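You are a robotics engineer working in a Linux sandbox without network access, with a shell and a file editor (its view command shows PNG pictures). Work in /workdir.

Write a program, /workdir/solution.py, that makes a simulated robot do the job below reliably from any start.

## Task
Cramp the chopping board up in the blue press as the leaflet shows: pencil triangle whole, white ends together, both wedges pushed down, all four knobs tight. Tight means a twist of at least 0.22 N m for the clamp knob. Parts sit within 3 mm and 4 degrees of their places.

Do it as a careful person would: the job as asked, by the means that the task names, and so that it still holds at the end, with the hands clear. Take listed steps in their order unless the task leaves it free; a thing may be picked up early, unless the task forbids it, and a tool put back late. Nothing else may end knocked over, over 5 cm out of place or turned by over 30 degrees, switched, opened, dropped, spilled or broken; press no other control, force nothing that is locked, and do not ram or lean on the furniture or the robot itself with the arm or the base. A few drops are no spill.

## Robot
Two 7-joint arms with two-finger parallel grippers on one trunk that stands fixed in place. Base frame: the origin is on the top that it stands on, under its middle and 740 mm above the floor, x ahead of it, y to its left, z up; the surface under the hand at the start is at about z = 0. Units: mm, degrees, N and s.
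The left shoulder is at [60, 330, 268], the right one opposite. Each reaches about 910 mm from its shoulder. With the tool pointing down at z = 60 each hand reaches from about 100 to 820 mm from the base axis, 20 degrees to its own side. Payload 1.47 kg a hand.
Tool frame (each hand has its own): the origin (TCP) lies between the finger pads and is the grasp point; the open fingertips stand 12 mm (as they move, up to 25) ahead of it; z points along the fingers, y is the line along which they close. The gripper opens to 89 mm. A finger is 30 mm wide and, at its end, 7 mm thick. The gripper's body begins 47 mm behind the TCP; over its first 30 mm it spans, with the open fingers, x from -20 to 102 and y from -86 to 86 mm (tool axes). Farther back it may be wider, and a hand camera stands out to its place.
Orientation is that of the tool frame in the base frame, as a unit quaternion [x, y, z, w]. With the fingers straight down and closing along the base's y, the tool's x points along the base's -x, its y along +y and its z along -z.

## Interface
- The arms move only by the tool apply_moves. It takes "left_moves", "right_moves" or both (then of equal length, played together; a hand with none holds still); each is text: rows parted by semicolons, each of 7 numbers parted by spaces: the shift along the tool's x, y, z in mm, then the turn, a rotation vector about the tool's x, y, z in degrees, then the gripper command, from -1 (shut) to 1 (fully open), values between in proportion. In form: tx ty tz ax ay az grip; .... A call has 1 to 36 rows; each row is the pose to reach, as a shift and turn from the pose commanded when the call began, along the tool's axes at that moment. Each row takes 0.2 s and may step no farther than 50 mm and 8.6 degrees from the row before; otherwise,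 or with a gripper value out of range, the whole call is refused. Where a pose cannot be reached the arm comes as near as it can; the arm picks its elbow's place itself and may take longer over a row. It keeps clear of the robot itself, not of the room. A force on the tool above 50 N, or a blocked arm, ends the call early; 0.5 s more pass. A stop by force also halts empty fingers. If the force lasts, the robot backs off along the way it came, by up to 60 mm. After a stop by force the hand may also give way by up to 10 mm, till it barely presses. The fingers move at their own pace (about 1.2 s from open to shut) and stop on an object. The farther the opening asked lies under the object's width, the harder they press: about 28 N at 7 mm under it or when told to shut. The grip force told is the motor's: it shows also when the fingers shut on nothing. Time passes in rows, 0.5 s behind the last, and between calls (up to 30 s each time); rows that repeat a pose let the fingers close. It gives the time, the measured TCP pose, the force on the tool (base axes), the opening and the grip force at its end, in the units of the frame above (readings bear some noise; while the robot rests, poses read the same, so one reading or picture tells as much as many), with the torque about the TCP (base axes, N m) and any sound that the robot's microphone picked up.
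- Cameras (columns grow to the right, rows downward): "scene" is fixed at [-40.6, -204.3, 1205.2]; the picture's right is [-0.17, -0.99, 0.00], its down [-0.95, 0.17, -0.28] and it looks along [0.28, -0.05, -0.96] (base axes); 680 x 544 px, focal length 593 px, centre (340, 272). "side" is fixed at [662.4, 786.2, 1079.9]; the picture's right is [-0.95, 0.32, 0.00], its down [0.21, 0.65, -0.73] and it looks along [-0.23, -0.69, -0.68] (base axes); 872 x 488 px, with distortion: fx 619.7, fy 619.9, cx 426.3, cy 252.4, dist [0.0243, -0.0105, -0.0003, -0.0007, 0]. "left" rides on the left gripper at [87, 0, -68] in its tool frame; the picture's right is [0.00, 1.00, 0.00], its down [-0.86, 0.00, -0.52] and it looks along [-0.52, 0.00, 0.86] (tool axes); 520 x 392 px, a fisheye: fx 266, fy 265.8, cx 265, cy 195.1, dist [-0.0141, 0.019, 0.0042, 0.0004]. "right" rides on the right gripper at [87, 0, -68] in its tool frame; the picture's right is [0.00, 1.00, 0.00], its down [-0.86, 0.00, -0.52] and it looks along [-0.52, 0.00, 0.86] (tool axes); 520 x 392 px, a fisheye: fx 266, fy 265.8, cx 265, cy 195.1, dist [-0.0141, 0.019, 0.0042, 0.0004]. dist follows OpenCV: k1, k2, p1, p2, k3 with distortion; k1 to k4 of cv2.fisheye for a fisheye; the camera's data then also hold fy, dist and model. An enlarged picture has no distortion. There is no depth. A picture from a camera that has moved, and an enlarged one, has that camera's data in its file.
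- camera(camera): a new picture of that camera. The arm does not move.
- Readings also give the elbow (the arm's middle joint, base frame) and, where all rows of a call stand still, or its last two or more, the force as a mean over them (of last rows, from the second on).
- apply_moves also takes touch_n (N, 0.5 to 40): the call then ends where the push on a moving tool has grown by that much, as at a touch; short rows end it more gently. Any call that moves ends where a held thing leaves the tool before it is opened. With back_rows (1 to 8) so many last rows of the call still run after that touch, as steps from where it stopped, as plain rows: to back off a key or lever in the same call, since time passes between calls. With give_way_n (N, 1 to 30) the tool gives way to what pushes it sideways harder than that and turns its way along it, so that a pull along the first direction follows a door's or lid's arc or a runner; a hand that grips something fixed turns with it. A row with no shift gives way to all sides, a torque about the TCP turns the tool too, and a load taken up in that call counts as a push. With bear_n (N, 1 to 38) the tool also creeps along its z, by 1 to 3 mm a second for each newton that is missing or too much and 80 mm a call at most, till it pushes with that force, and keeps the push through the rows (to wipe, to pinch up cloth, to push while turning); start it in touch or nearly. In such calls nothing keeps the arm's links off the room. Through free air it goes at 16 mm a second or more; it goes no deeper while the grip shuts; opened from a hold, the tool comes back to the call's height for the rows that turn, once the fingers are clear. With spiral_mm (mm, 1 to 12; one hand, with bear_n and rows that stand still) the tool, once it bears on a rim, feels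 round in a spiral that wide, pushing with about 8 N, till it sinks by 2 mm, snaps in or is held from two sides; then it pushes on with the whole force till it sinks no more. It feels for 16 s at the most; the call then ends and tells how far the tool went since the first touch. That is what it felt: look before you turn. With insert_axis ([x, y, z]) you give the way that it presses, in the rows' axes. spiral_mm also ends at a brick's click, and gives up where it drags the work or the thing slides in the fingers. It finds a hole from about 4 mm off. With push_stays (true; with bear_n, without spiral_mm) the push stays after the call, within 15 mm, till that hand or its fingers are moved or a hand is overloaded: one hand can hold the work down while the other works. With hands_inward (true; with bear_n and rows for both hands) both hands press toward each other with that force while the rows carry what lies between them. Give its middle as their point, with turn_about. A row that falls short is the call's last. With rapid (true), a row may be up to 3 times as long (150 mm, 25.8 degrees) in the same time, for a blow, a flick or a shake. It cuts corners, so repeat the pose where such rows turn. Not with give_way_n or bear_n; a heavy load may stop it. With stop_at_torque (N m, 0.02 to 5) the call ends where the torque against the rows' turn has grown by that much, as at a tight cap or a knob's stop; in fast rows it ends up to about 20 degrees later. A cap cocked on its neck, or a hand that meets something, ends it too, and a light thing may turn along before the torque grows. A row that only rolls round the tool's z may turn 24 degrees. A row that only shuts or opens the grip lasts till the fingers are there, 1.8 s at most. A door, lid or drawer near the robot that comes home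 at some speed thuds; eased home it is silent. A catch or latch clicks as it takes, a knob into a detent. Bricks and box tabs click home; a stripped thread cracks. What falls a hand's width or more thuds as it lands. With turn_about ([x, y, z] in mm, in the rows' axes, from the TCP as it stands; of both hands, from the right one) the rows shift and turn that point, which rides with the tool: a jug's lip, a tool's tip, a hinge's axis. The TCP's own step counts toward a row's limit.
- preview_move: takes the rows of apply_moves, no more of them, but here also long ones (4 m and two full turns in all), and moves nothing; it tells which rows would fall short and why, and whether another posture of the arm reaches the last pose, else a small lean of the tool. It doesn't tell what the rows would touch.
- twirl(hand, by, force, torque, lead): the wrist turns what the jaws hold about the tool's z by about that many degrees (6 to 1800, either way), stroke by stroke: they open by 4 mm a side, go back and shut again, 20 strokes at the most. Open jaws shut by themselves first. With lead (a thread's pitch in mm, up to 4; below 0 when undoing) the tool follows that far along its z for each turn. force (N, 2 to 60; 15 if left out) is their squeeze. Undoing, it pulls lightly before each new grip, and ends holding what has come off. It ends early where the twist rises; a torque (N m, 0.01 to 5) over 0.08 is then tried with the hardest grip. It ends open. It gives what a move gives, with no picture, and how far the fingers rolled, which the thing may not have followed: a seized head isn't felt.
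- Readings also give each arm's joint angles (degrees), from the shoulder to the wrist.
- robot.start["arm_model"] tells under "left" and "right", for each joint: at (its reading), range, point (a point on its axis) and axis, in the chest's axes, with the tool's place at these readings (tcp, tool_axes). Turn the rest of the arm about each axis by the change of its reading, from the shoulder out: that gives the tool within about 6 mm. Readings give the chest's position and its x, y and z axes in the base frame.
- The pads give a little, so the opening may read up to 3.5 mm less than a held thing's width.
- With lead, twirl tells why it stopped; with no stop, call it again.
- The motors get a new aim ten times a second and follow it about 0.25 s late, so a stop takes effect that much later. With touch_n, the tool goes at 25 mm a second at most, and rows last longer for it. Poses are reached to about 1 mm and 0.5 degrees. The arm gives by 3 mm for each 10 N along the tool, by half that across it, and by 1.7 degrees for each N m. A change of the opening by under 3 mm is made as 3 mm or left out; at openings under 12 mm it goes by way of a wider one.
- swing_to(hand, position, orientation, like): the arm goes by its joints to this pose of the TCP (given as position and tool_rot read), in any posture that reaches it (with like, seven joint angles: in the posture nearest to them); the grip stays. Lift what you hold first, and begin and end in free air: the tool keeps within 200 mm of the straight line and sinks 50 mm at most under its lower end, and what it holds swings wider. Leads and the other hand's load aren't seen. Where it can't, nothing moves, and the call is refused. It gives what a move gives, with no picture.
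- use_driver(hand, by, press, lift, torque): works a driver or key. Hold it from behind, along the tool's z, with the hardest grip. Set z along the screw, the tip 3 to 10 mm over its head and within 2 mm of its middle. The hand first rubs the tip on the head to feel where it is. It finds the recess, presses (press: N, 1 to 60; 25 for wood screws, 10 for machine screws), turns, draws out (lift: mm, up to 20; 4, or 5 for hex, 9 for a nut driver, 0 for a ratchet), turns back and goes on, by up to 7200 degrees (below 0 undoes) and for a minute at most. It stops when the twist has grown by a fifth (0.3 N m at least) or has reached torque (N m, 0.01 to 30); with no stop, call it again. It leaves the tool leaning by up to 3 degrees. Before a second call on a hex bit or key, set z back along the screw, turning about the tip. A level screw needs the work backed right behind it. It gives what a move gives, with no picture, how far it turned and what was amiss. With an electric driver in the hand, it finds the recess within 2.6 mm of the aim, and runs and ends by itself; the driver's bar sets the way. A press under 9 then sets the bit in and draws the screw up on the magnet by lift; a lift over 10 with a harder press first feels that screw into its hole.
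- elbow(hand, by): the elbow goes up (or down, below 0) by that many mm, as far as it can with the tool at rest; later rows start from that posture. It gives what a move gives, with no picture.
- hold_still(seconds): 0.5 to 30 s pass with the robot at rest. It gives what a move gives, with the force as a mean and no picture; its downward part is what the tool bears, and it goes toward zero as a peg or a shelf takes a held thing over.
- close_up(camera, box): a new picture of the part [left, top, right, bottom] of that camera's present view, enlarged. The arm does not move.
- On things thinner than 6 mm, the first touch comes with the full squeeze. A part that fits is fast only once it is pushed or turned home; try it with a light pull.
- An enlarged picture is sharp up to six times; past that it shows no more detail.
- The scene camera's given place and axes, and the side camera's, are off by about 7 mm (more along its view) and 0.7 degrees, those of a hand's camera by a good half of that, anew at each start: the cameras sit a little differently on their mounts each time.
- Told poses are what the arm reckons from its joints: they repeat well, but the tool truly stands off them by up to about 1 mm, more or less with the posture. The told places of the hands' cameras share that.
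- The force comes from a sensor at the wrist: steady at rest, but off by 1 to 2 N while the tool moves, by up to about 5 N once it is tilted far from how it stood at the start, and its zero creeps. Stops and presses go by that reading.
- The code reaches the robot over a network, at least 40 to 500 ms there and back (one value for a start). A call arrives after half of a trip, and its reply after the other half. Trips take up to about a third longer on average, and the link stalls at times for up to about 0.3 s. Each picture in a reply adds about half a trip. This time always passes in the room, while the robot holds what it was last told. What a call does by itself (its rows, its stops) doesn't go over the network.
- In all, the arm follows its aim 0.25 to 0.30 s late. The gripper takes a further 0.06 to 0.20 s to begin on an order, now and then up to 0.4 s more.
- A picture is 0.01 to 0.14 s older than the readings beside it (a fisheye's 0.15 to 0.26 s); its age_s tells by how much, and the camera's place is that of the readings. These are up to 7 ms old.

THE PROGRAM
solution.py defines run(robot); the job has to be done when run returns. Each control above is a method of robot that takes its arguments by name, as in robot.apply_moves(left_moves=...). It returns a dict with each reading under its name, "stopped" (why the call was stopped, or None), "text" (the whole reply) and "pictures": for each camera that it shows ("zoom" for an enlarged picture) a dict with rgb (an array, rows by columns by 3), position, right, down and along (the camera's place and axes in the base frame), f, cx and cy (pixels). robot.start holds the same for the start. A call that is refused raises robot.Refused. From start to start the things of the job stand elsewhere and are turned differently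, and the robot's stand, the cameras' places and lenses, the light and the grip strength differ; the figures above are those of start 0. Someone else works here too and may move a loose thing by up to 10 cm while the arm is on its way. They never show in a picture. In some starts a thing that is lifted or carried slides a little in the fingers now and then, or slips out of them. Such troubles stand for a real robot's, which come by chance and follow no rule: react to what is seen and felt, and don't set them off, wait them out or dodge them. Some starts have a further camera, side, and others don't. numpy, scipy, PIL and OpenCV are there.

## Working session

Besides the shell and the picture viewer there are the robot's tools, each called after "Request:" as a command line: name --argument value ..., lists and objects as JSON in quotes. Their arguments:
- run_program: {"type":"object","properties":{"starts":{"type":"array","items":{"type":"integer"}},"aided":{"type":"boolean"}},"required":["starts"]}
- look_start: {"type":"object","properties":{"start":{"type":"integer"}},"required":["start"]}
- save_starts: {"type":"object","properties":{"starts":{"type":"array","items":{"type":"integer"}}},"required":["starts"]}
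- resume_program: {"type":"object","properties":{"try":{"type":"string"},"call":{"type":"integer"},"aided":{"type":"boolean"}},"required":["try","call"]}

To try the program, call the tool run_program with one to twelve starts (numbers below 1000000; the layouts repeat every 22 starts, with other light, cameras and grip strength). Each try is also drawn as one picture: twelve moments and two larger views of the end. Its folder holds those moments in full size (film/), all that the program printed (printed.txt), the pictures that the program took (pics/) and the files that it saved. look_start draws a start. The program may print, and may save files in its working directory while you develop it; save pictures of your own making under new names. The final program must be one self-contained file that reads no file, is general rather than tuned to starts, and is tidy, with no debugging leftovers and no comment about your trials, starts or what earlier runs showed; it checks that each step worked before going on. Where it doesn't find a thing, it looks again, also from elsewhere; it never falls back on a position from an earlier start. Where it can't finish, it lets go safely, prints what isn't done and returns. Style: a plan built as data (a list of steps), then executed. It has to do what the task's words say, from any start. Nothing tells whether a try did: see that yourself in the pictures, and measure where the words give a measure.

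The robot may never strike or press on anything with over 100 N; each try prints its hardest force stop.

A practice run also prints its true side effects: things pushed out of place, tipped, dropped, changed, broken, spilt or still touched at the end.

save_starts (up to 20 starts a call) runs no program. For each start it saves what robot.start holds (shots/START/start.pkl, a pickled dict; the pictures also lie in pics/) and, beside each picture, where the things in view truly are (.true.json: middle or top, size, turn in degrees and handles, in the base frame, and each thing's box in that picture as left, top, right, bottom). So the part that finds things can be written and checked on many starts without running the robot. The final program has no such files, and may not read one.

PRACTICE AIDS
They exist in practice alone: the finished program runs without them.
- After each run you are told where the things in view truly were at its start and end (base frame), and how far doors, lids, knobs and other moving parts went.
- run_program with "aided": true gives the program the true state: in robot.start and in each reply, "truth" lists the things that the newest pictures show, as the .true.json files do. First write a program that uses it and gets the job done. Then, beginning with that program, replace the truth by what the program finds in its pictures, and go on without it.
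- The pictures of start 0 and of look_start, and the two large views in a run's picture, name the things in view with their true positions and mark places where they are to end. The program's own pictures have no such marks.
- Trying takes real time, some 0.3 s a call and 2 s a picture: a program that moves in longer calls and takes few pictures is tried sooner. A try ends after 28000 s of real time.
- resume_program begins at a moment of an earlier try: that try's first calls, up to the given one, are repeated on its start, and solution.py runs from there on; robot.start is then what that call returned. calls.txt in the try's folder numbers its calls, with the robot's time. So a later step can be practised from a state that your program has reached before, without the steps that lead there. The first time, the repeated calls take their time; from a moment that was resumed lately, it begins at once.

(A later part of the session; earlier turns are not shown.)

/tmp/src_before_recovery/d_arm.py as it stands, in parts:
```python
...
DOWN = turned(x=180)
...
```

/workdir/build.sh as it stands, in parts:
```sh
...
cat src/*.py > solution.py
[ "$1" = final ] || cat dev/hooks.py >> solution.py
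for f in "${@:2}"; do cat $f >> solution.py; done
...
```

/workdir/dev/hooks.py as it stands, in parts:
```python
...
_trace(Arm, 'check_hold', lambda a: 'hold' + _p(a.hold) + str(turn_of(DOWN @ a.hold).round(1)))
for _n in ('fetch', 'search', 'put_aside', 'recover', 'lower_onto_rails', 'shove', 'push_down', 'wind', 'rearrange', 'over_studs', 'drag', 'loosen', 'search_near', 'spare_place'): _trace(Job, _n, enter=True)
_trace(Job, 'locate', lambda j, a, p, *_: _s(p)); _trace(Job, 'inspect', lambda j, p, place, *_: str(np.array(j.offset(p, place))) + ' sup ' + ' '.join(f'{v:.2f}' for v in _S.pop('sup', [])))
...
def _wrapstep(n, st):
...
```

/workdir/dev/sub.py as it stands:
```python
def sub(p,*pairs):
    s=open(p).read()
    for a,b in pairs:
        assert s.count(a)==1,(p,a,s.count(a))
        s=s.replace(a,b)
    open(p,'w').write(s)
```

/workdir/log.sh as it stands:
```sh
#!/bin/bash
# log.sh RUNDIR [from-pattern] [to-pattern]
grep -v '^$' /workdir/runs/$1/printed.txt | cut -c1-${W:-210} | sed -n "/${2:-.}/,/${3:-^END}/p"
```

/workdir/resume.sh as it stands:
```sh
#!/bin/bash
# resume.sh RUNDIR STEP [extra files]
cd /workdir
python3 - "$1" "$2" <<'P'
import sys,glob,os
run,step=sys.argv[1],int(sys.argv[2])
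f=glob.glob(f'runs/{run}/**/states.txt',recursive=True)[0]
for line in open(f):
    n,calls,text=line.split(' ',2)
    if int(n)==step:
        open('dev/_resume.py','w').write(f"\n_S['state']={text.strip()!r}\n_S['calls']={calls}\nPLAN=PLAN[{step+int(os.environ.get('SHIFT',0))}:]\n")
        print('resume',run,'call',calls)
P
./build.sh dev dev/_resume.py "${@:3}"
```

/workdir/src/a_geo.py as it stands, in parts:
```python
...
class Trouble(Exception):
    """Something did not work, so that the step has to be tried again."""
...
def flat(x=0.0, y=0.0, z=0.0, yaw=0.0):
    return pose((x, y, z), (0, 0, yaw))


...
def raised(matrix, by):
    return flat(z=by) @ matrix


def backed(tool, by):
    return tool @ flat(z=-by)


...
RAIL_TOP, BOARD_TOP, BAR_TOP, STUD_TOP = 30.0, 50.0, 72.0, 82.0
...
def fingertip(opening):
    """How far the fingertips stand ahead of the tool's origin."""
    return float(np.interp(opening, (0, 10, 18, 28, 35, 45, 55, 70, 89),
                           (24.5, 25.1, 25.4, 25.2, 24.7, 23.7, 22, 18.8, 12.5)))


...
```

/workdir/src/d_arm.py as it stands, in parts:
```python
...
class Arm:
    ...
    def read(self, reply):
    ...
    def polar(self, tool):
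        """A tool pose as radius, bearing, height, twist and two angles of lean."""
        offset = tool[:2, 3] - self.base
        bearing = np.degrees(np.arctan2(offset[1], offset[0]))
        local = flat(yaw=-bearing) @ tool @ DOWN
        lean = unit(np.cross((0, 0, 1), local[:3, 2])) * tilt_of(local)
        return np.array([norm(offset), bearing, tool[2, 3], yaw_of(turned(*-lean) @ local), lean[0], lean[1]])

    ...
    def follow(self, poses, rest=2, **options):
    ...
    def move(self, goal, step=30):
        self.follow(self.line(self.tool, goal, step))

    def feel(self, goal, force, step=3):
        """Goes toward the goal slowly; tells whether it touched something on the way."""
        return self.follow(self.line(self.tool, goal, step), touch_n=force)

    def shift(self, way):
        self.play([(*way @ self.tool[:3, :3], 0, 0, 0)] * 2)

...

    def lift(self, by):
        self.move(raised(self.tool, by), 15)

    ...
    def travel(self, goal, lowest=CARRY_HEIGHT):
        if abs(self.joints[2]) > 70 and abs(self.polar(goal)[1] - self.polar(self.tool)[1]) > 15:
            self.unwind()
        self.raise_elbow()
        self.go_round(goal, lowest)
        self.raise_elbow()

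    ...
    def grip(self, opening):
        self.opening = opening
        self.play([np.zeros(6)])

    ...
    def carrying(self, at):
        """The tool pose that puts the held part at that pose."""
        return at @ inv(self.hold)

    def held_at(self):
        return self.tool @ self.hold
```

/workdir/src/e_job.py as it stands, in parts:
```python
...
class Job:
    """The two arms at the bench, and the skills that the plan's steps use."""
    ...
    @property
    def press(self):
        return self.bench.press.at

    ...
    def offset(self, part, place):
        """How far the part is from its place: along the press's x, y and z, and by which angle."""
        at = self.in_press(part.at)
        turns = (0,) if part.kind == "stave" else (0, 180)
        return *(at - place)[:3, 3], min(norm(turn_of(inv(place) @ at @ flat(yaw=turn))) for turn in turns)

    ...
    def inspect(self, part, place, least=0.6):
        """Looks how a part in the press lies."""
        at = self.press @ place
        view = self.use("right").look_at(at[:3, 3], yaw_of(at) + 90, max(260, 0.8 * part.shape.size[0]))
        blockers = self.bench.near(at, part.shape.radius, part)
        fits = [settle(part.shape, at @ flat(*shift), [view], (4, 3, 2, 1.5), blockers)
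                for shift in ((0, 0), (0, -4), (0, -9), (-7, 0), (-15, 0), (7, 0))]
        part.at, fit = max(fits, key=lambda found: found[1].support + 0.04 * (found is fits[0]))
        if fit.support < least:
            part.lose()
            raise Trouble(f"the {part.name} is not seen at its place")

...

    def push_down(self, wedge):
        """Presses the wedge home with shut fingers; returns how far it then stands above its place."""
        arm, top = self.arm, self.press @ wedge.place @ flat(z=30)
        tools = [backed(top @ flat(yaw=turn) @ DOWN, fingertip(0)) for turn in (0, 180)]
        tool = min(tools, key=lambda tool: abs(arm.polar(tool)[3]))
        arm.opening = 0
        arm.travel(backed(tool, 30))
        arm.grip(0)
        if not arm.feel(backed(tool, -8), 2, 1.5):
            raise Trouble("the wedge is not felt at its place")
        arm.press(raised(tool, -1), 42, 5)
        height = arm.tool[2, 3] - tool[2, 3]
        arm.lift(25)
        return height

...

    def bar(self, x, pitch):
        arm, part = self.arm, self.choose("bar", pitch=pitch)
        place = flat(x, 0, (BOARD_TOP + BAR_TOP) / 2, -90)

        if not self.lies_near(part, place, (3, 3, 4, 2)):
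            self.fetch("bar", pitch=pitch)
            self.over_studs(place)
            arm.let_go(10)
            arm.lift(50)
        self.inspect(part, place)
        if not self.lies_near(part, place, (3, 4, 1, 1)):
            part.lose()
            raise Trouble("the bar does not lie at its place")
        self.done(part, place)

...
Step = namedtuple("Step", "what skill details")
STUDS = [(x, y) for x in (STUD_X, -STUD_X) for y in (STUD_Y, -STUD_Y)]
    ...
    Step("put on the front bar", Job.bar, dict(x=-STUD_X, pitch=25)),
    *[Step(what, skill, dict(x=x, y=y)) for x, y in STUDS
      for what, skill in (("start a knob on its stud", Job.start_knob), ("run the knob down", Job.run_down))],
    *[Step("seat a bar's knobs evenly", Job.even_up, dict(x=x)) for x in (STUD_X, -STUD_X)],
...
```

```bash
cd /workdir; W=175 ./log.sh 023_start5 | grep -E 'inspect|drag|error|feel|!!|=====|unwind|locate|swing' | sed -E 's/\(right \([^)]*\)/(/; s/\| \([^)]*\)//; s/inspect\(([a-z 0-9]*)\(.*None/\1/' | cut -c1-130 | head -150
```

```text
#342 t0 ===== 90 true {} real0
#346   wedge [1.1 0.4 0.  0.2] sup 1.00 0.70 0.70 0.49 0.49 0.43
#348   wedge [-0.4  0.6  0.   0.2] sup 1.00 1.00 0.49 0.52 0.52 0.39
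#350   strip [0.4 0.1 0.  0. ] sup 0.97 0.97 0.58 0.97 0.80 0.97
#352   stave 6 [0.7 0.2 0.  0.1] sup 0.99 0.99 0.37 0.99 0.85 0.91
#354   stave 5 [ 0.6 -0.1  0.   0.2] sup 0.80 0.79 0.47 0.80 0.68 0.80
#356   stave 4 [0.3 0.4 0.  0. ] sup 0.65 0.64 0.52 0.65 0.53 0.59
#358   stave 3 [0.1 0.  0.  0.1] sup 0.81 0.80 0.57 0.81 0.69 0.79
#360   stave 2 [0.9 0.4 0.  0.2] sup 0.92 0.92 0.53 0.92 0.77 0.92
#362   stave 1 [-0.3  0.2  0.   0.1] sup 0.99 0.99 0.49 0.99 0.85 0.95
#364   strip [ 0.3 -0.5  0.   0.1] sup 1.00 1.00 1.00 1.00 0.88 0.91
#364 t753 ===== 91 b {'x': 75, 'pitch': 0} real31
#367   locate(right bar(470.6,-753.0,11.0 y175.5 t0.0) -4.50) -> True bar(470.4,-752.7,11.0 y175.7 t0.0)
#370   feel( 5 5) -> False  f[0.7 0.5 0.1] m[-8 11  1] w48.1
   ---- error 0 0
#375   feel( 4 2) -> False  f[ 1.2  0.4 -1.6] m[-5 19  0] w28.1 part(75.2,0.2,87.1 y-90.1 t0.1)
#377   feel( 7 2.50) -> True  f[0.6 0.  0.2] m[-1 13  1] w28.1 part(75.4,0.6,60.5 y-90.1 t0.1)
#378   feel( 15 3) -> False  f[ 1.   0.6 -1.8] m[-8 15  0] w28.1 part(75.0,0.5,105.4 y-90.1 t0.1)
   ---- error 4.5 0
#380   feel( 4 2) -> True  f[ 1.1  0.3 -0.3] m[-7 13  4] w28.1 part(76.2,-0.1,91.9 y-90.1 t0.1)
#382   feel( 4 2) -> True  f[0.3 0.3 1.2] m[-6 18 -1] w28.1 part(73.8,0.3,91.5 y-89.9 t0.3)
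#384   feel( 4 2) -> True  f[0.7 0.4 0.8] m[10 23 11] w28.1 part(75.8,-1.6,91.7 y-90.1 t0.2)
#386   feel( 4 2) -> True  f[0.4 0.  1.6] m[-2 20 -1] w28.1 part(73.3,-1.8,91.3 y-89.6 t0.2)
#388   feel( 4 2) -> True  f[0.6 0.2 0.9] m[10 21  5] w28.1 part(75.6,2.0,91.2 y-90.1 t0.1)
#390   feel( 4 2) -> True  f[0.5 0.4 1.6] m[ 0 19  5] w28.1 part(73.0,0.9,91.3 y-90.1 t0.2)
#392   feel( 4 2) -> False  f[ 1.3  0.2 -1.4] m[-2 21  0] w28.1 part(75.5,-3.9,87.0 y-90.1 t0.2)
#394   feel( 7 2.50) -> True  f[ 1.4 -0.5 -1.3] m[-7 18 -4] w28.1 part(76.1,-3.6,72.3 y-89.8 t0.1)
!!TROUBLE the bar does not go over the studs
#396   feel( 15 3) -> False  f[ 1.1  0.3 -1.4] m[-4 17  0] w28.1 part(74.2,-2.4,147.4 y-89.8 t0.1)
   ---- error 0 0.7
#398   feel( 4 2) -> True  f[0.8 0.4 0.7] m[ 8 18  7] w28.1 part(75.8,0.1,91.0 y-90.4 t0.3)
#400   feel( 4 2) -> False  f[ 1.5 -0.1 -0.7] m[-1 24 28] w28.1 part(75.7,0.2,86.8 y-89.9 t0.3)
#402   feel( 7 2.50) -> True  f[2.4 0.6 0.1] m[-2 14 32] w28.1 part(74.8,-0.5,59.9 y-89.8 t0.4)
#403   feel( 15 3) -> False  f[ 1.3 -0.1 -1.4] m[ 3 20  0] w28.1 part(75.0,-0.6,104.9 y-89.9 t0.5)
   ---- error -2.5 -0.5
#405   feel( 4 2) -> True  f[0.9 0.3 0.9] m[-4 23  5] w28.1 part(74.9,-0.2,91.2 y-89.8 t0.2)
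#407   feel( 4 2) -> True  f[ 1.3  0.4 -1.2] m[ 1 17 -1] w28.1 part(74.0,-0.0,90.9 y-90.1 t0.3)
#409   feel( 4 2) -> True  f[0.9 0.4 1. ] m[ 6 22  0] w28.1 part(75.7,-1.4,91.0 y-90.1 t0.1)
#411   feel( 4 2) -> True  f[1.  0.3 1.9] m[-8 26 -2] w28.1 part(73.7,-2.1,90.7 y-90.1 t0.1)
#413   feel( 4 2) -> False  f[ 1.6  0.4 -1.3] m[-5 19 -6] w28.1 part(75.2,1.2,87.2 y-90.3 t0.3)
#415   feel( 7 2.50) -> False  f[1.6 0.5 3.9] m[-19  17 -36] w28.1 part(75.8,1.9,59.4 y-89.8 t0.2)
#416   feel( 15 3) -> False  f[ 0.9  0.2 -1.4] m[-2 15  0] w28.1 part(74.5,1.3,102.1 y-89.8 t0.2)
   ---- error 1 1.0
#418   feel( 4 2) -> True  f[0.7 0.4 0.9] m[-8 24  0] w28.1 part(75.0,0.7,90.8 y-90.1 t0.5)
#420   feel( 4 2) -> False  f[ 2.7  0.5 -1. ] m[-18  16  29] w28.1 part(75.4,0.0,87.0 y-89.6 t0.2)
#422   feel( 7 2.50) -> False  f[ 3.4 -0.6  3.8] m[-2  7 63] w28.3 part(75.3,-0.1,59.3 y-89.8 t0.2)
#423   feel( 15 3) -> True  f[ 2.9  0.5 -1.9] m[-2 23 22] w28.1 part(72.0,-1.7,85.5 y-88.6 t0.3)
!!TROUBLE the bar slipped out of the fingers
#424 t920 ===== 91 b {'x': 75, 'pitch': 0} real250
#442   locate(right bar(380.4,-269.5,61.0 y94.8 t0.0) 94.84) -> True bar(380.7,-271.5,61.0 y94.9 t0.0)
#445   feel( 5 5) -> False  f[1.6 0.1 0.4] m[-1 26  2] w48.4
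   ---- error 0 0
#450   feel( 4 2) -> False  f[ 1.   2.9 -0.7] m[21 24 14] w28.1 part(75.2,0.6,86.9 y-90.1 t0.3)
#452   feel( 7 2.50) -> True  f[ 1.3  4.2 -2.2] m[-5 23  3] w28.1 part(74.5,0.4,67.3 y-90.1 t0.3)
!!TROUBLE the bar does not go over the studs
!!TROUBLE the bar slipped out of the fingers
#455 t991 ===== 91 b {'x': 75, 'pitch': 0} real330
#475   locate(right bar(385.2,-268.9,74.8 y88.2 t6.0) 88.22) -> True bar(385.1,-269.1,74.8 y88.2 t6.0)
#478   feel( 5 5) -> False  f[ 1.7 -0.2  0.2] m[ 6 27 -1] w48.1
   ---- error 0 0
!!TROUBLE the bar slipped out of the fingers
#482   feel( 15 3) -> False  f[1.5 0.3 0.1] m[-3 23 -1] w0.0
   ---- error 4.5 0
#485   feel( 4 2) -> False  f[1.6 0.4 0.2] m[-4 25  1] w0.0
#487   feel( 7 2.50) -> True  f[1.7 0.2 0. ] m[-2 27  1] w0.0
!!TROUBLE the bar does not go over the studs
#489   feel( 15 3) -> False  f[ 1.6  0.2 -0.4] m[-2 25  1] w0.0
   ---- error 0 0.7
#492   feel( 4 2) -> False  f[1.7 0.1 0.1] m[-1 27  2] w0.0
#494   feel( 7 2.50) -> True  f[1.9 0.6 0.3] m[-7 29  1] w0.0
!!TROUBLE the bar does not go over the studs
#496   feel( 15 3) -> False  f[ 1.3  0.2 -0.1] m[-1 22  0] w0.0
   ---- error -2.5 -0.5
#498   feel( 4 2) -> False  f[ 1.7  0.2 -0.1] m[-1 27  1] w0.0
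#500   feel( 7 2.50) -> True  f[ 1.8 -0.1  0.8] m[-1 30  2] w0.0
!!TROUBLE the bar does not go over the studs
#502   feel( 15 3) -> False  f[ 1.9  0.1 -0.3] m[ 0 30  1] w0.0
   ---- error 1 1.0
#504   feel( 4 2) -> False  f[1.6 0.4 0.2] m[-5 26  2] w0.0
#506   feel( 7 2.50) -> True  f[ 1.9 -0.2  0.3] m[ 4 31  1] w0.0
!!TROUBLE the bar does not go over the studs
#508   feel( 15 3) -> False  f[1.9 0.2 0.1] m[-2 30  1] w0.0
#510   feel( 4 2) -> False  f[1.8 0.4 0.2] m[-5 28  2] w0.0
#512   feel( 7 2.50) -> True  f[2.1 0.2 0. ] m[-2 34  1] w0.0
!!TROUBLE the bar does not go over the studs
#514 t1134 ===== 91 b {'x': 75, 'pitch': 0} real473
#534   locate(right bar(381.6,-269.4,65.2 y86.8 t1.5) 86.81) -> True bar(381.2,-269.9,65.2 y86.8 t1.5)
#537   feel( 5 5) -> False  f[2.  0.3 0.2] m[-3 32  1] w48.4
   ---- error 0 0
#542   feel( 4 2) -> False  f[ 2.  -0.2 -1.7] m[ 4 31  2] w28.1 part(75.1,-0.2,87.1 y-89.9 t0.3)
#544   feel( 7 2.50) -> True  f[1.6 0.1 0.2] m[ 0 24  0] w28.1 part(75.5,-0.4,62.0 y-90.3 t0.2)
#545   feel( 15 3) -> False  f[ 1.6  0.1 -1.7] m[ 0 26  1] w28.1 part(75.0,-0.4,106.7 y-90.3 t0.1)
   ---- error 4.5 0
#547   feel( 4 2) -> True  f[1.5 0.3 0.5] m[-22  30  -9] w28.1 part(75.9,0.1,93.3 y-90.0 t0.2)
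#549   feel( 4 2) -> True  f[1.4 0.3 1. ] m[18 32 16] w28.1 part(73.9,-0.5,93.3 y-89.9 t0.0)
#551   feel( 4 2) -> True  f[1.3 0.  0.8] m[ 3 33  3] w28.1 part(75.6,-1.8,93.0 y-90.1 t0.2)
#553   feel( 4 2) -> True  f[1.  0.3 1.2] m[-11  29  -5] w28.1 part(73.9,-1.9,93.1 y-90.1 t0.1)
#555   feel( 4 2) -> True  f[ 2.  -0.1 -0.3] m[-13  33   2] w28.1 part(75.2,1.6,93.0 y-90.1 t0.2)
#557   feel( 4 2) -> True  f[1.1 0.1 1.4] m[10 29 11] w28.1 part(73.5,1.4,92.7 y-89.8 t0.3)
#559   feel( 4 2) -> False  f[ 1.9  0.1 -1.6] m[ 0 29  2] w28.1 part(75.5,-3.1,87.7 y-90.3 t0.1)
#561   feel( 7 2.50) -> True  f[ 1.4 -0.3  0.4] m[13 25  7] w28.1 part(76.0,-3.6,61.4 y-90.0 t0.0)
#562   feel( 15 3) -> False  f[ 1.6  0.1 -1.9] m[ 0 26  1] w28.1 part(75.8,-3.7,106.5 y-90.0 t0.2)
   ---- error 0 0.7
#564   feel( 4 2) -> True  f[ 1.3 -0.3  0.6] m[18 33 10] w28.1 part(75.8,-0.0,92.6 y-90.2 t0.1)
#566   feel( 4 2) -> False  f[ 3.2 -0.1 -0.7] m[-7 22 28] w28.1 part(75.6,0.1,87.1 y-89.9 t0.2)
#568   feel( 7 2.50) -> True  f[ 3.5 -0.2 -0.8] m[ 6 22 40] w28.1 part(75.2,-0.0,61.4 y-89.9 t0.3)
#569   feel( 15 3) -> False  f[ 1.7  0.2 -1.8] m[-1 26  2] w28.1 part(74.7,0.5,106.5 y-89.9 t0.1)
   ---- error -2.5 -0.5
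#571   feel( 4 2) -> True  f[ 1.2 -0.1  0.5] m[ 6 29  3] w28.1 part(75.9,-0.3,92.7 y-90.0 t0.3)
#573   feel( 4 2) -> True  f[0.8 0.7 1.4] m[-12  28  -1] w28.1 part(73.9,-0.2,92.6 y-90.0 t0.4)
#575   feel( 4 2) -> True  f[1.3 0.6 0.5] m[-18  33  -2] w28.1 part(76.3,-1.7,92.5 y-89.8 t0.2)
#577   feel( 4 2) -> True  f[2.1 0.3 0.4] m[11 26  7] w28.1 part(74.1,-2.0,92.2 y-90.1 t0.5)
#579   feel( 4 2) -> False  f[ 1.8  0.3 -1.2] m[-3 26 -2] w28.1 part(75.1,2.0,86.4 y-90.3 t0.2)
#581   feel( 7 2.50) -> True  f[ 2.8  1.6 -0.1] m[-13  26 -18] w28.1 part(75.3,1.4,60.6 y-89.8 t0.3)
#582   feel( 15 3) -> False  f[ 1.8  0.3 -2. ] m[-3 28  1] w28.1 part(75.5,1.3,105.5 y-89.8 t0.3)
   ---- error 1 1.0
#584   feel( 4 2) -> True  f[ 1.7 -0.3 -0.1] m[24 32  7] w28.1 part(76.2,0.3,92.3 y-90.1 t0.3)
#586   feel( 4 2) -> False  f[ 5.  -0.5 -0.5] m[-23  25  50] w28.1 part(75.1,0.1,87.7 y-89.6 t0.5)
#588   feel( 7 2.50) -> True  f[ 1.5 -0.3  0.6] m[-3 17 37] w28.3 part(75.7,0.3,60.8 y-89.9 t0.0)
#589   feel( 15 3) -> False  f[ 2.  0. -2.] m[ 2 32  2] w28.1 part(75.6,0.6,105.9 y-90.1 t0.2)
#591   feel( 4 2) -> False  f[ 2.2 -0.5 -1.9] m[ 7 30 -2] w28.1 part(75.7,-0.3,86.7 y-89.6 t0.2)
#593   feel( 7 2.50) -> True  f[ 2.   0.3 -1.4] m[-6 27  3] w28.1 part(75.7,0.0,60.8 y-90.1 t0.5)
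#597   bar [-0.1 -0.   0.   0.2] sup 0.97 0.97 0.20 0.97 0.90 0.97
#597 t1348 ===== 92 b {'x': -75, 'pitch': 25} real768
#599   locate(right bar(390.9,250.4,11.0 y3.0 t0.0) 3.04) -> True bar(389.9,251.1,11.0 y3.0 t0.0)
#603   feel( 5 5) -> False  f[1.7 0.5 0.5] m[-6 26  0] w47.6
   ---- error 0 0
#608   feel( 4 2) -> False  f[ 2.2  0.3 -1.7] m[  0  29 -10] w28.1 part(-74.7,1.2,86.7 y-90.2 t0.1)
#610   feel( 7 2.50) -> True  f[2.5 0.1 0.4] m[ -5  31 -20] w28.1 part(-74.8,-0.4,60.2 y-90.2 t0.1)
#611   feel( 15 3) -> False  f[ 2.2  0.1 -1.4] m[  5  29 -10] w28.1 part(-74.9,-0.5,105.0 y-90.1 t0.0
   ---- error 4.5 0
#613   feel( 4 2) -> True  f[ 2.1 -0.1  0.2] m[ 5 33 -7] w28.1 part(-74.6,0.4,91.9 y-90.1 t0.1)
#615   feel( 4 2) -> True  f[ 1.8 -0.3  1.1] m[  2  34 -12] w28.1 part(-76.5,-0.6,91.4 y-90.1 t0.1)
#617   feel( 4 2) -> True  f[ 1.9  0.1 -0.1] m[ -3  28 -11] w28.1 part(-74.6,-1.5,91.4 y-90.0 t0.1)
#619   feel( 4 2) -> True  f[1.8 0.4 0.9] m[-13  33 -18] w28.1 part(-75.4,-1.0,91.2 y-90.0 t0.2)
#621   feel( 4 2) -> True  f[2.3 0.  0.1] m[-2 29 -9] w28.1 part(-74.9,1.4,91.4 y-89.8 t0.1)
#623   feel( 4 2) -> True  f[ 1.7 -0.5  0.6] m[  9  36 -12] w28.1 part(-75.2,2.8,91.3 y-90.1 t0.3)
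#625   feel( 4 2) -> False  f[ 2.5 -0.2 -2. ] m[ 6 29 -6] w28.1 part(-75.2,-3.3,87.4 y-90.1 t0.0)
#627   feel( 7 2.50) -> True  f[ 2.2 -0.1  0.4] m[ -2  31 -12] w28.1 part(-75.2,-3.4,60.0 y-90.1 t0.2)
#628   feel( 15 3) -> False  f[ 2.3 -0.2 -2. ] m[  5  31 -10] w28.1 part(-75.0,-3.6,104.8 y-90.2 t0.5
   ---- error 0 0.7
#630   feel( 4 2) -> False  f[ 2.9  0.5 -1.4] m[ 5 24 15] w28.1 part(-74.7,0.2,87.2 y-89.7 t0.2)
#632   feel( 7 2.50) -> True  f[ 3.3 -0.3  0.5] m[ 0 33 11] w28.1 part(-74.6,0.1,60.0 y-90.2 t0.4)
#633   feel( 15 3) -> False  f[ 1.9 -0.5 -1.8] m[10 24 -8] w28.1 part(-75.4,0.0,105.0 y-90.2 t0.3)
   ---- error -2.5 -0.5
#635   feel( 4 2) -> True  f[ 2.7 -0.4  0.6] m[ 11  34 -11] w28.1 part(-74.3,0.3,91.1 y-89.8 t0.3)
#637   feel( 4 2) -> True  f[ 2.6 -0.3  0.3] m[ 4 27 -9] w28.1 part(-75.6,0.0,91.3 y-90.3 t0.2)
#639   feel( 4 2) -> True  f[ 2.  -0.5  0.2] m[19 31 -7] w28.1 part(-74.8,-2.0,90.9 y-89.7 t0.1)
#641   feel( 4 2) -> True  f[ 1.6 -0.2  1.2] m[ 8 30 -7] w28.1 part(-75.6,-1.2,91.1 y-90.1 t0.2)
#643   feel( 4 2) -> False  f[ 2.4 -0.2 -1.6] m[  7  30 -12] w28.1 part(-74.5,2.1,87.4 y-90.1 t0.3)
```

```bash
cd /workdir
python3 - <<'P'
import sys,re; sys.path.insert(0,'dev')
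from sub import sub
s=open('src/d_arm.py').read()
a=s.index('    def press('); b=s.index('    def lift(')
s=s[:a]+'''    def press(self, goal, most, patience=0, along=(0, 0, -1)):
        """Pushes straight to the goal with that force at most, making up for how the arm gives; then eases off."""
        aim, unloaded, stalls, along = self.tool[:3, 3].copy(), self.force, 0, np.array(along)
        for _ in range(50):
            way, force = goal[:3, 3] - self.tool[:3, 3], self.force - unloaded
            left, push = way @ along, -force @ along
            stalls += push > most
            if left < 0.4 or stalls > patience:
                break
            ahead = 0 if push > most else np.clip(left, 1.4, 2.5 if push < most - 8 else 1.4)
            step = 0.7 * (way - left * along) + 0.2 * (force + push * along) + ahead * along
            self.shift(step)
            aim += step
        self.shift(self.tool[:3, 3] - aim)

'''+s[b:]
open('src/d_arm.py','w').write(s)
s=open('src/e_job.py').read()
a=s.index('    def push_down('); b=s.index('    def bar(')
s=s[:a]+'''    def on_wedge(self, at, depth, opening):
        """The tool pose with the fingertips that far below the top of a wedge."""
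        tools = [backed(at @ flat(z=30 - depth, yaw=turn) @ DOWN, fingertip(opening)) for turn in (0, 180)]
        return min(tools, key=lambda tool: abs(self.arm.polar(tool)[3]))

    def push_down(self, wedge):
        """Presses the wedge home with shut fingers; returns how far it then stands above its place."""
        arm, tool = self.arm, self.on_wedge(self.press @ wedge.place, 0, 0)
        arm.opening = 0
        arm.travel(backed(tool, 30))
        arm.grip(0)
        if not arm.feel(backed(tool, -8), 2, 1.5):
            raise Trouble("the wedge is not felt at its place")
        arm.press(raised(tool, -1), 42, 5)
        height = arm.tool[2, 3] - tool[2, 3]
        arm.lift(25)
        return height

    def slide_wedge(self, wedge, by):
        """Takes a driven wedge by its head and slides it along the gap."""
        arm, tool = self.arm, self.on_wedge(wedge.at, 8, 30)
        arm.opening = 40
        arm.travel(backed(tool, 25))
        arm.grip(40)
        if not arm.feel(tool, 5):
            arm.grip(0)
            arm.press(flat(*by * self.press[:3, 0]) @ arm.tool, 35, 2, np.sign(by) * self.press[:3, 0])
            arm.grip(40)
        arm.lift(25)

    def seat_wedges(self):
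        """Sees that both wedges stand at their places, and presses them home."""
        wedges = [part for part in self.bench.parts if part.kind == "wedge"]
        for wedge, _ in itertools.product(wedges, range(2)):
            self.push_down(wedge)
        for wedge in wedges:
            for _ in range(3):
                self.inspect(wedge, wedge.place, 0.35)
                off = self.offset(wedge, wedge.place)[0]
                if abs(off) < 2:
                    break
                self.slide_wedge(wedge, -off)
        if max(self.push_down(wedge) for wedge in wedges) > 1.5:
            raise Trouble("a wedge does not go down")

    # -- bars

    def over_studs(self, place):
        """Lowers the held bar over its studs; where it catches on them, it is rubbed to and fro till it goes on."""
        arm, entered = self.arm, STUD_TOP - BOARD_TOP - 6

        def over(height, x=0, y=0):
            return arm.carrying(self.press @ flat(x, aside + y, height) @ place)

        def height():
            return arm.held_at()[2, 3] - place[2, 3]

        def rub(level, x, y):
            arm.follow([over(level, x * k / 3, y * k / 3) for k in (0, 1, 2, 3, 3, 2, 1, 0, -1, -2, -3, -3, -2, -1, 0)])
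        for aside in sorted(np.arange(-5, 6) * 1.7, key=abs):
            arm.travel(over(entered + 16), 0)
            if arm.feel(over(entered), 4, 2):
                rub(height() - 2, 3, 0)
                if arm.feel(over(entered), 4, 2):
                    continue
            rub(entered, 2.5, 0)
            for stroke in ((0, 2.5), (2.5, 0), (0, 3.5), (0, 0)):
                arm.feel(over(-4), 7, 2.5)
                if height() < 4:
                    return
                rub(height() - 2, *stroke)
            break
        arm.move(over(entered + 16), 5)
        raise Trouble("the bar does not go over the studs")

'''+s[b:]
open('src/e_job.py','w').write(s)
sub('src/e_job.py',("""        for wedge, _ in itertools.product(wedges, range(2)):
            self.push_down(wedge)
        for wedge in wedges:
""","""        for wedge in wedges:
            self.push_down(wedge)
"""),
("((0, 0), (0, -4), (0, -9), (-7, 0), (-15, 0), (7, 0))","((0, 0), (0, -4), (0, -9), (0, 6), (-7, 0), (-15, 0), (7, 0))"),
("""    *[Step(what, skill, dict(x=x, y=y)) for x, y in STUDS
""","""    Step("see that the wedges are still home", Job.seat_wedges, {}),
    *[Step(what, skill, dict(x=x, y=y)) for x, y in STUDS
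"""))
sub('dev/hooks.py',("'over_studs', ","'over_studs', 'slide_wedge', "))
P
cat > dev/_x.py <<'P'

def _wtest(job):
    w = [p for p in job.bench.parts if p.kind == 'wedge']
    for wedge, by in zip(w, (5, -5)):
        job.slide_wedge(wedge, by)
        job.inspect(wedge, wedge.place, 0.35)
PLAN = [_wrapstep(90, Step('w', _wtest, {}))] + PLAN[:3]
P
SHIFT=1 ./resume.sh 022_start5 12 dev/_x.py
```

```text
resume 022_start5 call 342
2013 solution.py
```

Request:
resume_program --try "022_start5" --call 342

```text
start 5: the program ran to its end; ended at 1011 s after 144 calls; force stops 0; side effects: none; picture: runs/024_start5/film.png
truly, at the start (base frame, mm): marked stave middle [390.0, -599.0, 10.0], turned -95.0 degrees; marked stave middle [286.0, -16.0, 10.0], turned 94.0 degrees; marked stave middle [316.0, -523.0, 10.0], turned -90.0 degrees; marked stave middle [195.0, 136.0, 10.0], turned -98.0 degrees; marked stave middle [287.0, -671.0, 10.0], turned 95.0 degrees; marked stave middle [315.0, 55.0, 10.0], turned -90.0 degrees; green packing strip middle [478.0, -170.0, 9.0], turned 1.0 degrees; clamping bar middle [390.0, 250.0, 11.0], turned -177.0 degrees; red wedge middle [512.0, 128.0, 30.0], turned -23.0 degrees; green packing strip middle [396.0, -485.0, 9.0], turned 90.0 degrees; clamping bar middle [470.0, -753.0, 11.0], turned -4.0 degrees; red wedge middle [539.0, 43.0, 30.0], turned 151.0 degrees; clamp knob middle [529.0, -314.0, 15.0], turned -12.0 degrees; clamp knob middle [450.0, -420.0, 15.0], turned -152.0 degrees; clamp knob middle [561.0, -564.0, 15.0], turned 56.0 degrees; clamp knob middle [672.0, 75.0, 15.0], turned -97.0 degrees
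truly, at the end (base frame, mm): marked stave middle [315.0, -161.0, 40.0], turned -90.0 degrees; marked stave middle [316.0, -200.0, 40.0], turned -90.0 degrees; marked stave middle [315.0, -241.0, 40.0], turned -90.0 degrees; marked stave middle [315.0, -283.0, 40.0], turned -90.0 degrees; marked stave middle [316.0, -324.0, 40.0], turned -90.0 degrees; marked stave middle [316.0, -363.0, 40.0], turned -90.0 degrees; green packing strip middle [316.0, -392.0, 39.0], turned -90.0 degrees; clamping bar middle [240.0, -270.0, 61.0], turned 90.0 degrees; red wedge middle [282.0, -406.0, 50.0], turned -90.0 degrees; green packing strip middle [315.0, -136.0, 39.0], turned 90.0 degrees; clamping bar middle [390.0, -271.0, 61.0], turned -90.0 degrees; red wedge middle [347.0, -406.0, 50.0], turned -90.0 degrees; clamp knob middle [529.0, -314.0, 15.0], turned -12.0 degrees; clamp knob middle [450.0, -420.0, 15.0], turned -152.0 degrees; clamp knob middle [561.0, -564.0, 15.0], turned 56.0 degrees; clamp knob middle [672.0, 75.0, 15.0], turned -97.0 degrees
```

```bash
cd /workdir; W=175 ./log.sh 024_start5 | grep -E 'inspect|drag|error|shift|slide|push_down|!!|=====|unwind|locate|swing' | sed -E 's/\(right \([^)]*\)/(/; s/inspect\(([a-z 0-9]*)\(.*None/\1/' | cut -c1-140 | head -90
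```

```text
#342 t0 ===== 90 w {} real0
#342 t0 >> slide_wedge(wedge(280.9,-406.2,50.9 y-90.0 t4.8) 5)
#347   shift(right [ 2.5 -0.   0. ]) -> None | (282.2,-409.6,97.8 y-89.9 t4.9) f[-1.9  0.6  1.8] m[-7 13  0] w29.9
#348   shift(right [ 2.5 -0.   0.4]) -> None | (283.2,-409.7,98.0 y-89.9 t4.8) f[-5.5 -0.3  4.2] m[-12  38   0] w29.9
#349   shift(right [ 2.5 -0.2  0.7]) -> None | (283.9,-409.7,97.9 y-90.0 t5.0) f[-9.4 -1.8  3.6] m[-13  64   4] w29.9
#350   shift(right [ 2.5 -0.5  0.7]) -> None | (285.4,-409.7,98.3 y-90.0 t5.1) f[-10.5  -1.4   3.5] m[-10  74   6] w29.9
#351   shift(right [ 1.5 -0.4  0.4]) -> None | (286.1,-409.7,98.3 y-90.0 t5.2) f[-11.2  -1.5   3.8] m[-9 75  6] w29.9
#352   shift(right [ 1.4 -0.4  0.5]) -> None | (287.4,-409.8,98.6 y-90.1 t5.3) f[-11.5   0.9   4.6] m[-7 80 -1] w29.9
#353   shift(right [-7.4  1.2 -1.9]) -> None | (286.4,-409.8,98.6 y-90.1 t4.8) f[-0.7  0.7  1.4] m[-4 50 -4] w29.9
#359   wedge [4.7 0.5 0.  0. ] sup 1.00 0.62 0.62 1.00 0.39 0.50 0.34
#359 t749 >> slide_wedge(wedge(348.9,-406.2,50.9 y-90.0 t4.8) -5)
#365   shift(right [-2.5  0.   0. ]) -> None | (348.1,-410.2,98.2 y-90.1 t4.5) f[ 5.8  1.6 -0.2] m[ 4 -9  0] w29.9
#366   shift(right [-2.5  0.1 -0.2]) -> None | (346.9,-410.6,98.4 y-90.1 t4.5) f[7.7 1.9 0. ] m[  0 -18  -2] w29.9
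#367   shift(right [-2.5  0.4 -0.3]) -> None | (344.9,-410.3,98.6 y-90.2 t4.4) f[7.2 1.  0. ] m[-12 -20  -2] w29.9
#368   shift(right [-1.4  0.1 -0.5]) -> None | (344.0,-410.6,98.9 y-90.2 t4.4) f[ 8.1  1.  -0.1] m[ -6 -25  -4] w29.9
#369   shift(right [ 4.  -0.8  2. ]) -> None | (344.5,-410.6,98.9 y-90.2 t4.3) f[2.4 1.1 0.1] m[-18   5   0] w29.9
#373   wedge [-5.   0.6  0.   0.3] sup 1.00 1.00 1.00 0.62 0.50 0.51 0.44
#373 t775 ===== 13 put on the back bar {'x': 75.0, 'pitch': 0} real73
#375   locate(right bar(470.6,-753.0,11.0 y175.5 t0.0) -4.50) -> True bar(470.1,-753.1,11.0 y175.6 t0.0)
#389   bar [ 0.1 -0.6  0.   0.2] sup 0.99 0.99 0.23 0.74 0.99 0.92 0.99
#389 t812 ===== 14 put on the front bar {'x': -75.0, 'pitch': 25} real114
#391   locate(right bar(390.9,250.4,11.0 y3.0 t0.0) 3.04) -> True bar(389.9,251.0,11.0 y3.0 t0.0)
#407   bar [-0.2 -1.2  0.   0.1] sup 0.97 0.97 0.43 0.47 0.97 0.95 0.97
#407 t858 ===== 15 see that the wedges are still home {} real162
#407 t858 >> push_down(wedge(285.5,-405.7,50.9 y-90.0 t4.8))
#414   shift(right [-0.1 -0.2 -1.4]) -> None | (281.2,-410.7,105.0 y-90.1 t4.7) f[ 1.  -0.2  2.7] m[-1 23  1] w0.0
#415   shift(right [-0.3 -0.  -1.4]) -> None | (281.1,-411.0,105.1 y-90.1 t4.8) f[0.4 2.3 7.2] m[ 7 25  2] w0.0
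#416   shift(right [-0.4  0.7 -1.4]) -> None | (281.2,-410.8,105.1 y-90.1 t4.6) f[-2.4 -0.2 10. ] m[ 3 33  1] w0.0
#417   shift(right [-1.   0.  -1.4]) -> None | (281.1,-410.6,105.1 y-90.1 t4.6) f[-0.4 -0.8 11.1] m[-1 31  1] w0.0
#418   shift(right [-0.5 -0.2 -1.4]) -> None | (281.0,-410.9,104.9 y-90.1 t4.6) f[-0.3  1.2 15. ] m[ 7 31  0] w0.0
#419   shift(right [-0.4  0.4 -1.4]) -> None | (281.0,-411.0,104.8 y-89.9 t4.6) f[-1.3  2.3 17.6] m[12 36  8] w0.0
#420   shift(right [-0.6  0.7 -1.4]) -> None | (280.8,-410.9,104.6 y-90.1 t4.6) f[-2.   0.2 19.2] m[ 9 37 10] w0.0
#421   shift(right [ 3.1 -1.8  9.4]) -> None | (280.4,-410.8,104.5 y-90.1 t4.7) f[1.3 0.2 0.5] m[-5 19  2] w0.0
#422   push_down(wedge(285.5,-405.7,50.9 y-90.0 t4.8)) -> -0.71 
#426   wedge [4.5 0.7 0.  0.3] sup 1.00 0.68 0.55 1.00 0.35 0.50 0.29
#426 t896 >> slide_wedge(wedge(285.3,-405.5,50.9 y-90.3 t4.8) -4.49)
#433   shift(right [-2.5  0.   0. ]) -> None | (285.2,-409.2,97.7 y-90.5 t4.9) f[6.8 1.5 0.2] m[ 2 -1  1] w29.9
#434   shift(right [-2.5  0.3 -0. ]) -> None | (283.7,-409.1,98.2 y-90.4 t4.8) f[9.7 2.4 0.6] m[  1 -10   9] w29.9
#435   shift(right [-2.5  0.4 -0.3]) -> None | (282.1,-409.1,98.4 y-90.2 t4.7) f[10.  -0.5  0.1] m[ -3 -20   6] w29.9
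#436   shift(right [-1.4 -0.2 -0.6]) -> None | (280.9,-409.6,98.8 y-90.2 t4.8) f[10.9  1.2  0.2] m[ 11 -19  -2] w29.9
#437   shift(right [ 4.1 -0.9  2. ]) -> None | (281.2,-409.8,98.9 y-90.2 t4.7) f[ 4.5  2.3 -0.9] m[ 5 -6  3] w29.9
#443   wedge [ 0.4 -0.   0.   0.5] sup 1.00 1.00 0.64 1.00 0.48 0.29 0.47
#443 t928 >> push_down(wedge(343.8,-405.7,50.9 y-90.3 t4.8))
#450   shift(right [ 0.2  0.2 -1.4]) -> None | (349.6,-410.8,105.2 y-90.4 t4.5) f[-0.2 -1.   2.8] m[-4 19  0] w0.0
#451   shift(right [-0.7 -0.2 -1.4]) -> None | (349.9,-410.8,104.6 y-90.2 t4.5) f[1.9 0.3 4.2] m[-9 18  3] w0.0
#452   shift(right [1.9 0.2 2.1]) -> None | (350.9,-410.2,104.8 y-90.3 t4.6) f[1.1 0.1 0.6] m[-6 19  2] w0.0
#453   push_down(wedge(343.8,-405.7,50.9 y-90.3 t4.8)) -> -0.41 
#455   wedge [-4.   0.4  0.   0.1] sup 1.00 1.00 1.00 0.68 0.51 0.51 0.44
#455 t955 >> slide_wedge(wedge(344.9,-405.8,50.9 y-89.9 t4.8) 3.96)
#460   shift(right [ 2.5 -0.   0. ]) -> None | (345.6,-409.7,98.1 y-89.9 t4.8) f[-2.1 -2.5  2.1] m[-7 50  7] w29.9
#461   shift(right [ 2.5 -0.6  0.2]) -> None | (346.3,-409.7,98.2 y-90.0 t4.9) f[-5.4 -0.2  4.6] m[-2 68  6] w29.9
#462   shift(right [ 2.5 -0.2  0.6]) -> None | (347.3,-409.8,98.1 y-90.0 t5.0) f[-8.5 -1.7  4.4] m[-5 83  7] w29.9
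#463   shift(right [ 2.1 -0.4  0.6]) -> None | (348.7,-409.7,97.8 y-89.9 t5.1) f[-9.2 -0.8  4.5] m[-8 86  8] w29.9
#464   shift(right [ 1.4 -0.3  0.9]) -> None | (349.9,-410.1,97.9 y-89.9 t5.2) f[-8.4 -0.2  2.1] m[-2 81  8] w29.9
#465   shift(right [-6.5  1.3 -2.3]) -> None | (348.8,-409.8,98.1 y-89.9 t4.9) f[-0.9  0.   0.9] m[ 0 47  4] w29.9
#469   wedge [-0.6  0.1  0.   0.6] sup 1.00 1.00 0.53 0.76 0.50 0.50 0.53
#469 t979 >> push_down(wedge(281.3,-406.2,50.9 y-90.5 t4.8))
#475   shift(right [0. 0. 0.]) -> None | (281.1,-410.4,104.5 y-90.4 t4.9) f[ 1.6 -0.2  0.7] m[-2 27  2] w0.0
#476   push_down(wedge(281.3,-406.2,50.9 y-90.5 t4.8)) -> -0.71 
#476 t994 >> push_down(wedge(348.3,-406.1,50.9 y-89.4 t4.8))
#481   shift(right [-0.2  0.2 -1.4]) -> None | (349.3,-411.1,104.7 y-89.9 t4.5) f[0.7 0.2 2.9] m[-3 25  3] w0.0
#482   shift(right [-0.5  0.3 -1.4]) -> None | (349.3,-411.0,104.7 y-90.0 t4.5) f[-0.8 -0.8  7.2] m[-5 32  2] w0.0
#483   shift(right [-0.8  0.  -1.4]) -> None | (349.3,-411.1,104.7 y-89.9 t4.5) f[0.3 0.6 8.9] m[ 1 32  4] w0.0
#484   shift(right [-0.5  0.4 -1.4]) -> None | (349.3,-411.1,104.6 y-90.1 t4.6) f[ 0.2 -0.8 10.4] m[-4 33  2] w0.0
#485   shift(right [ 2.1 -1.   5.4]) -> None | (349.2,-411.1,104.7 y-89.9 t4.5) f[1.6 0.1 0.3] m[-1 22  3] w0.0
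#486   push_down(wedge(348.3,-406.1,50.9 y-89.4 t4.8)) -> -0.51 
```

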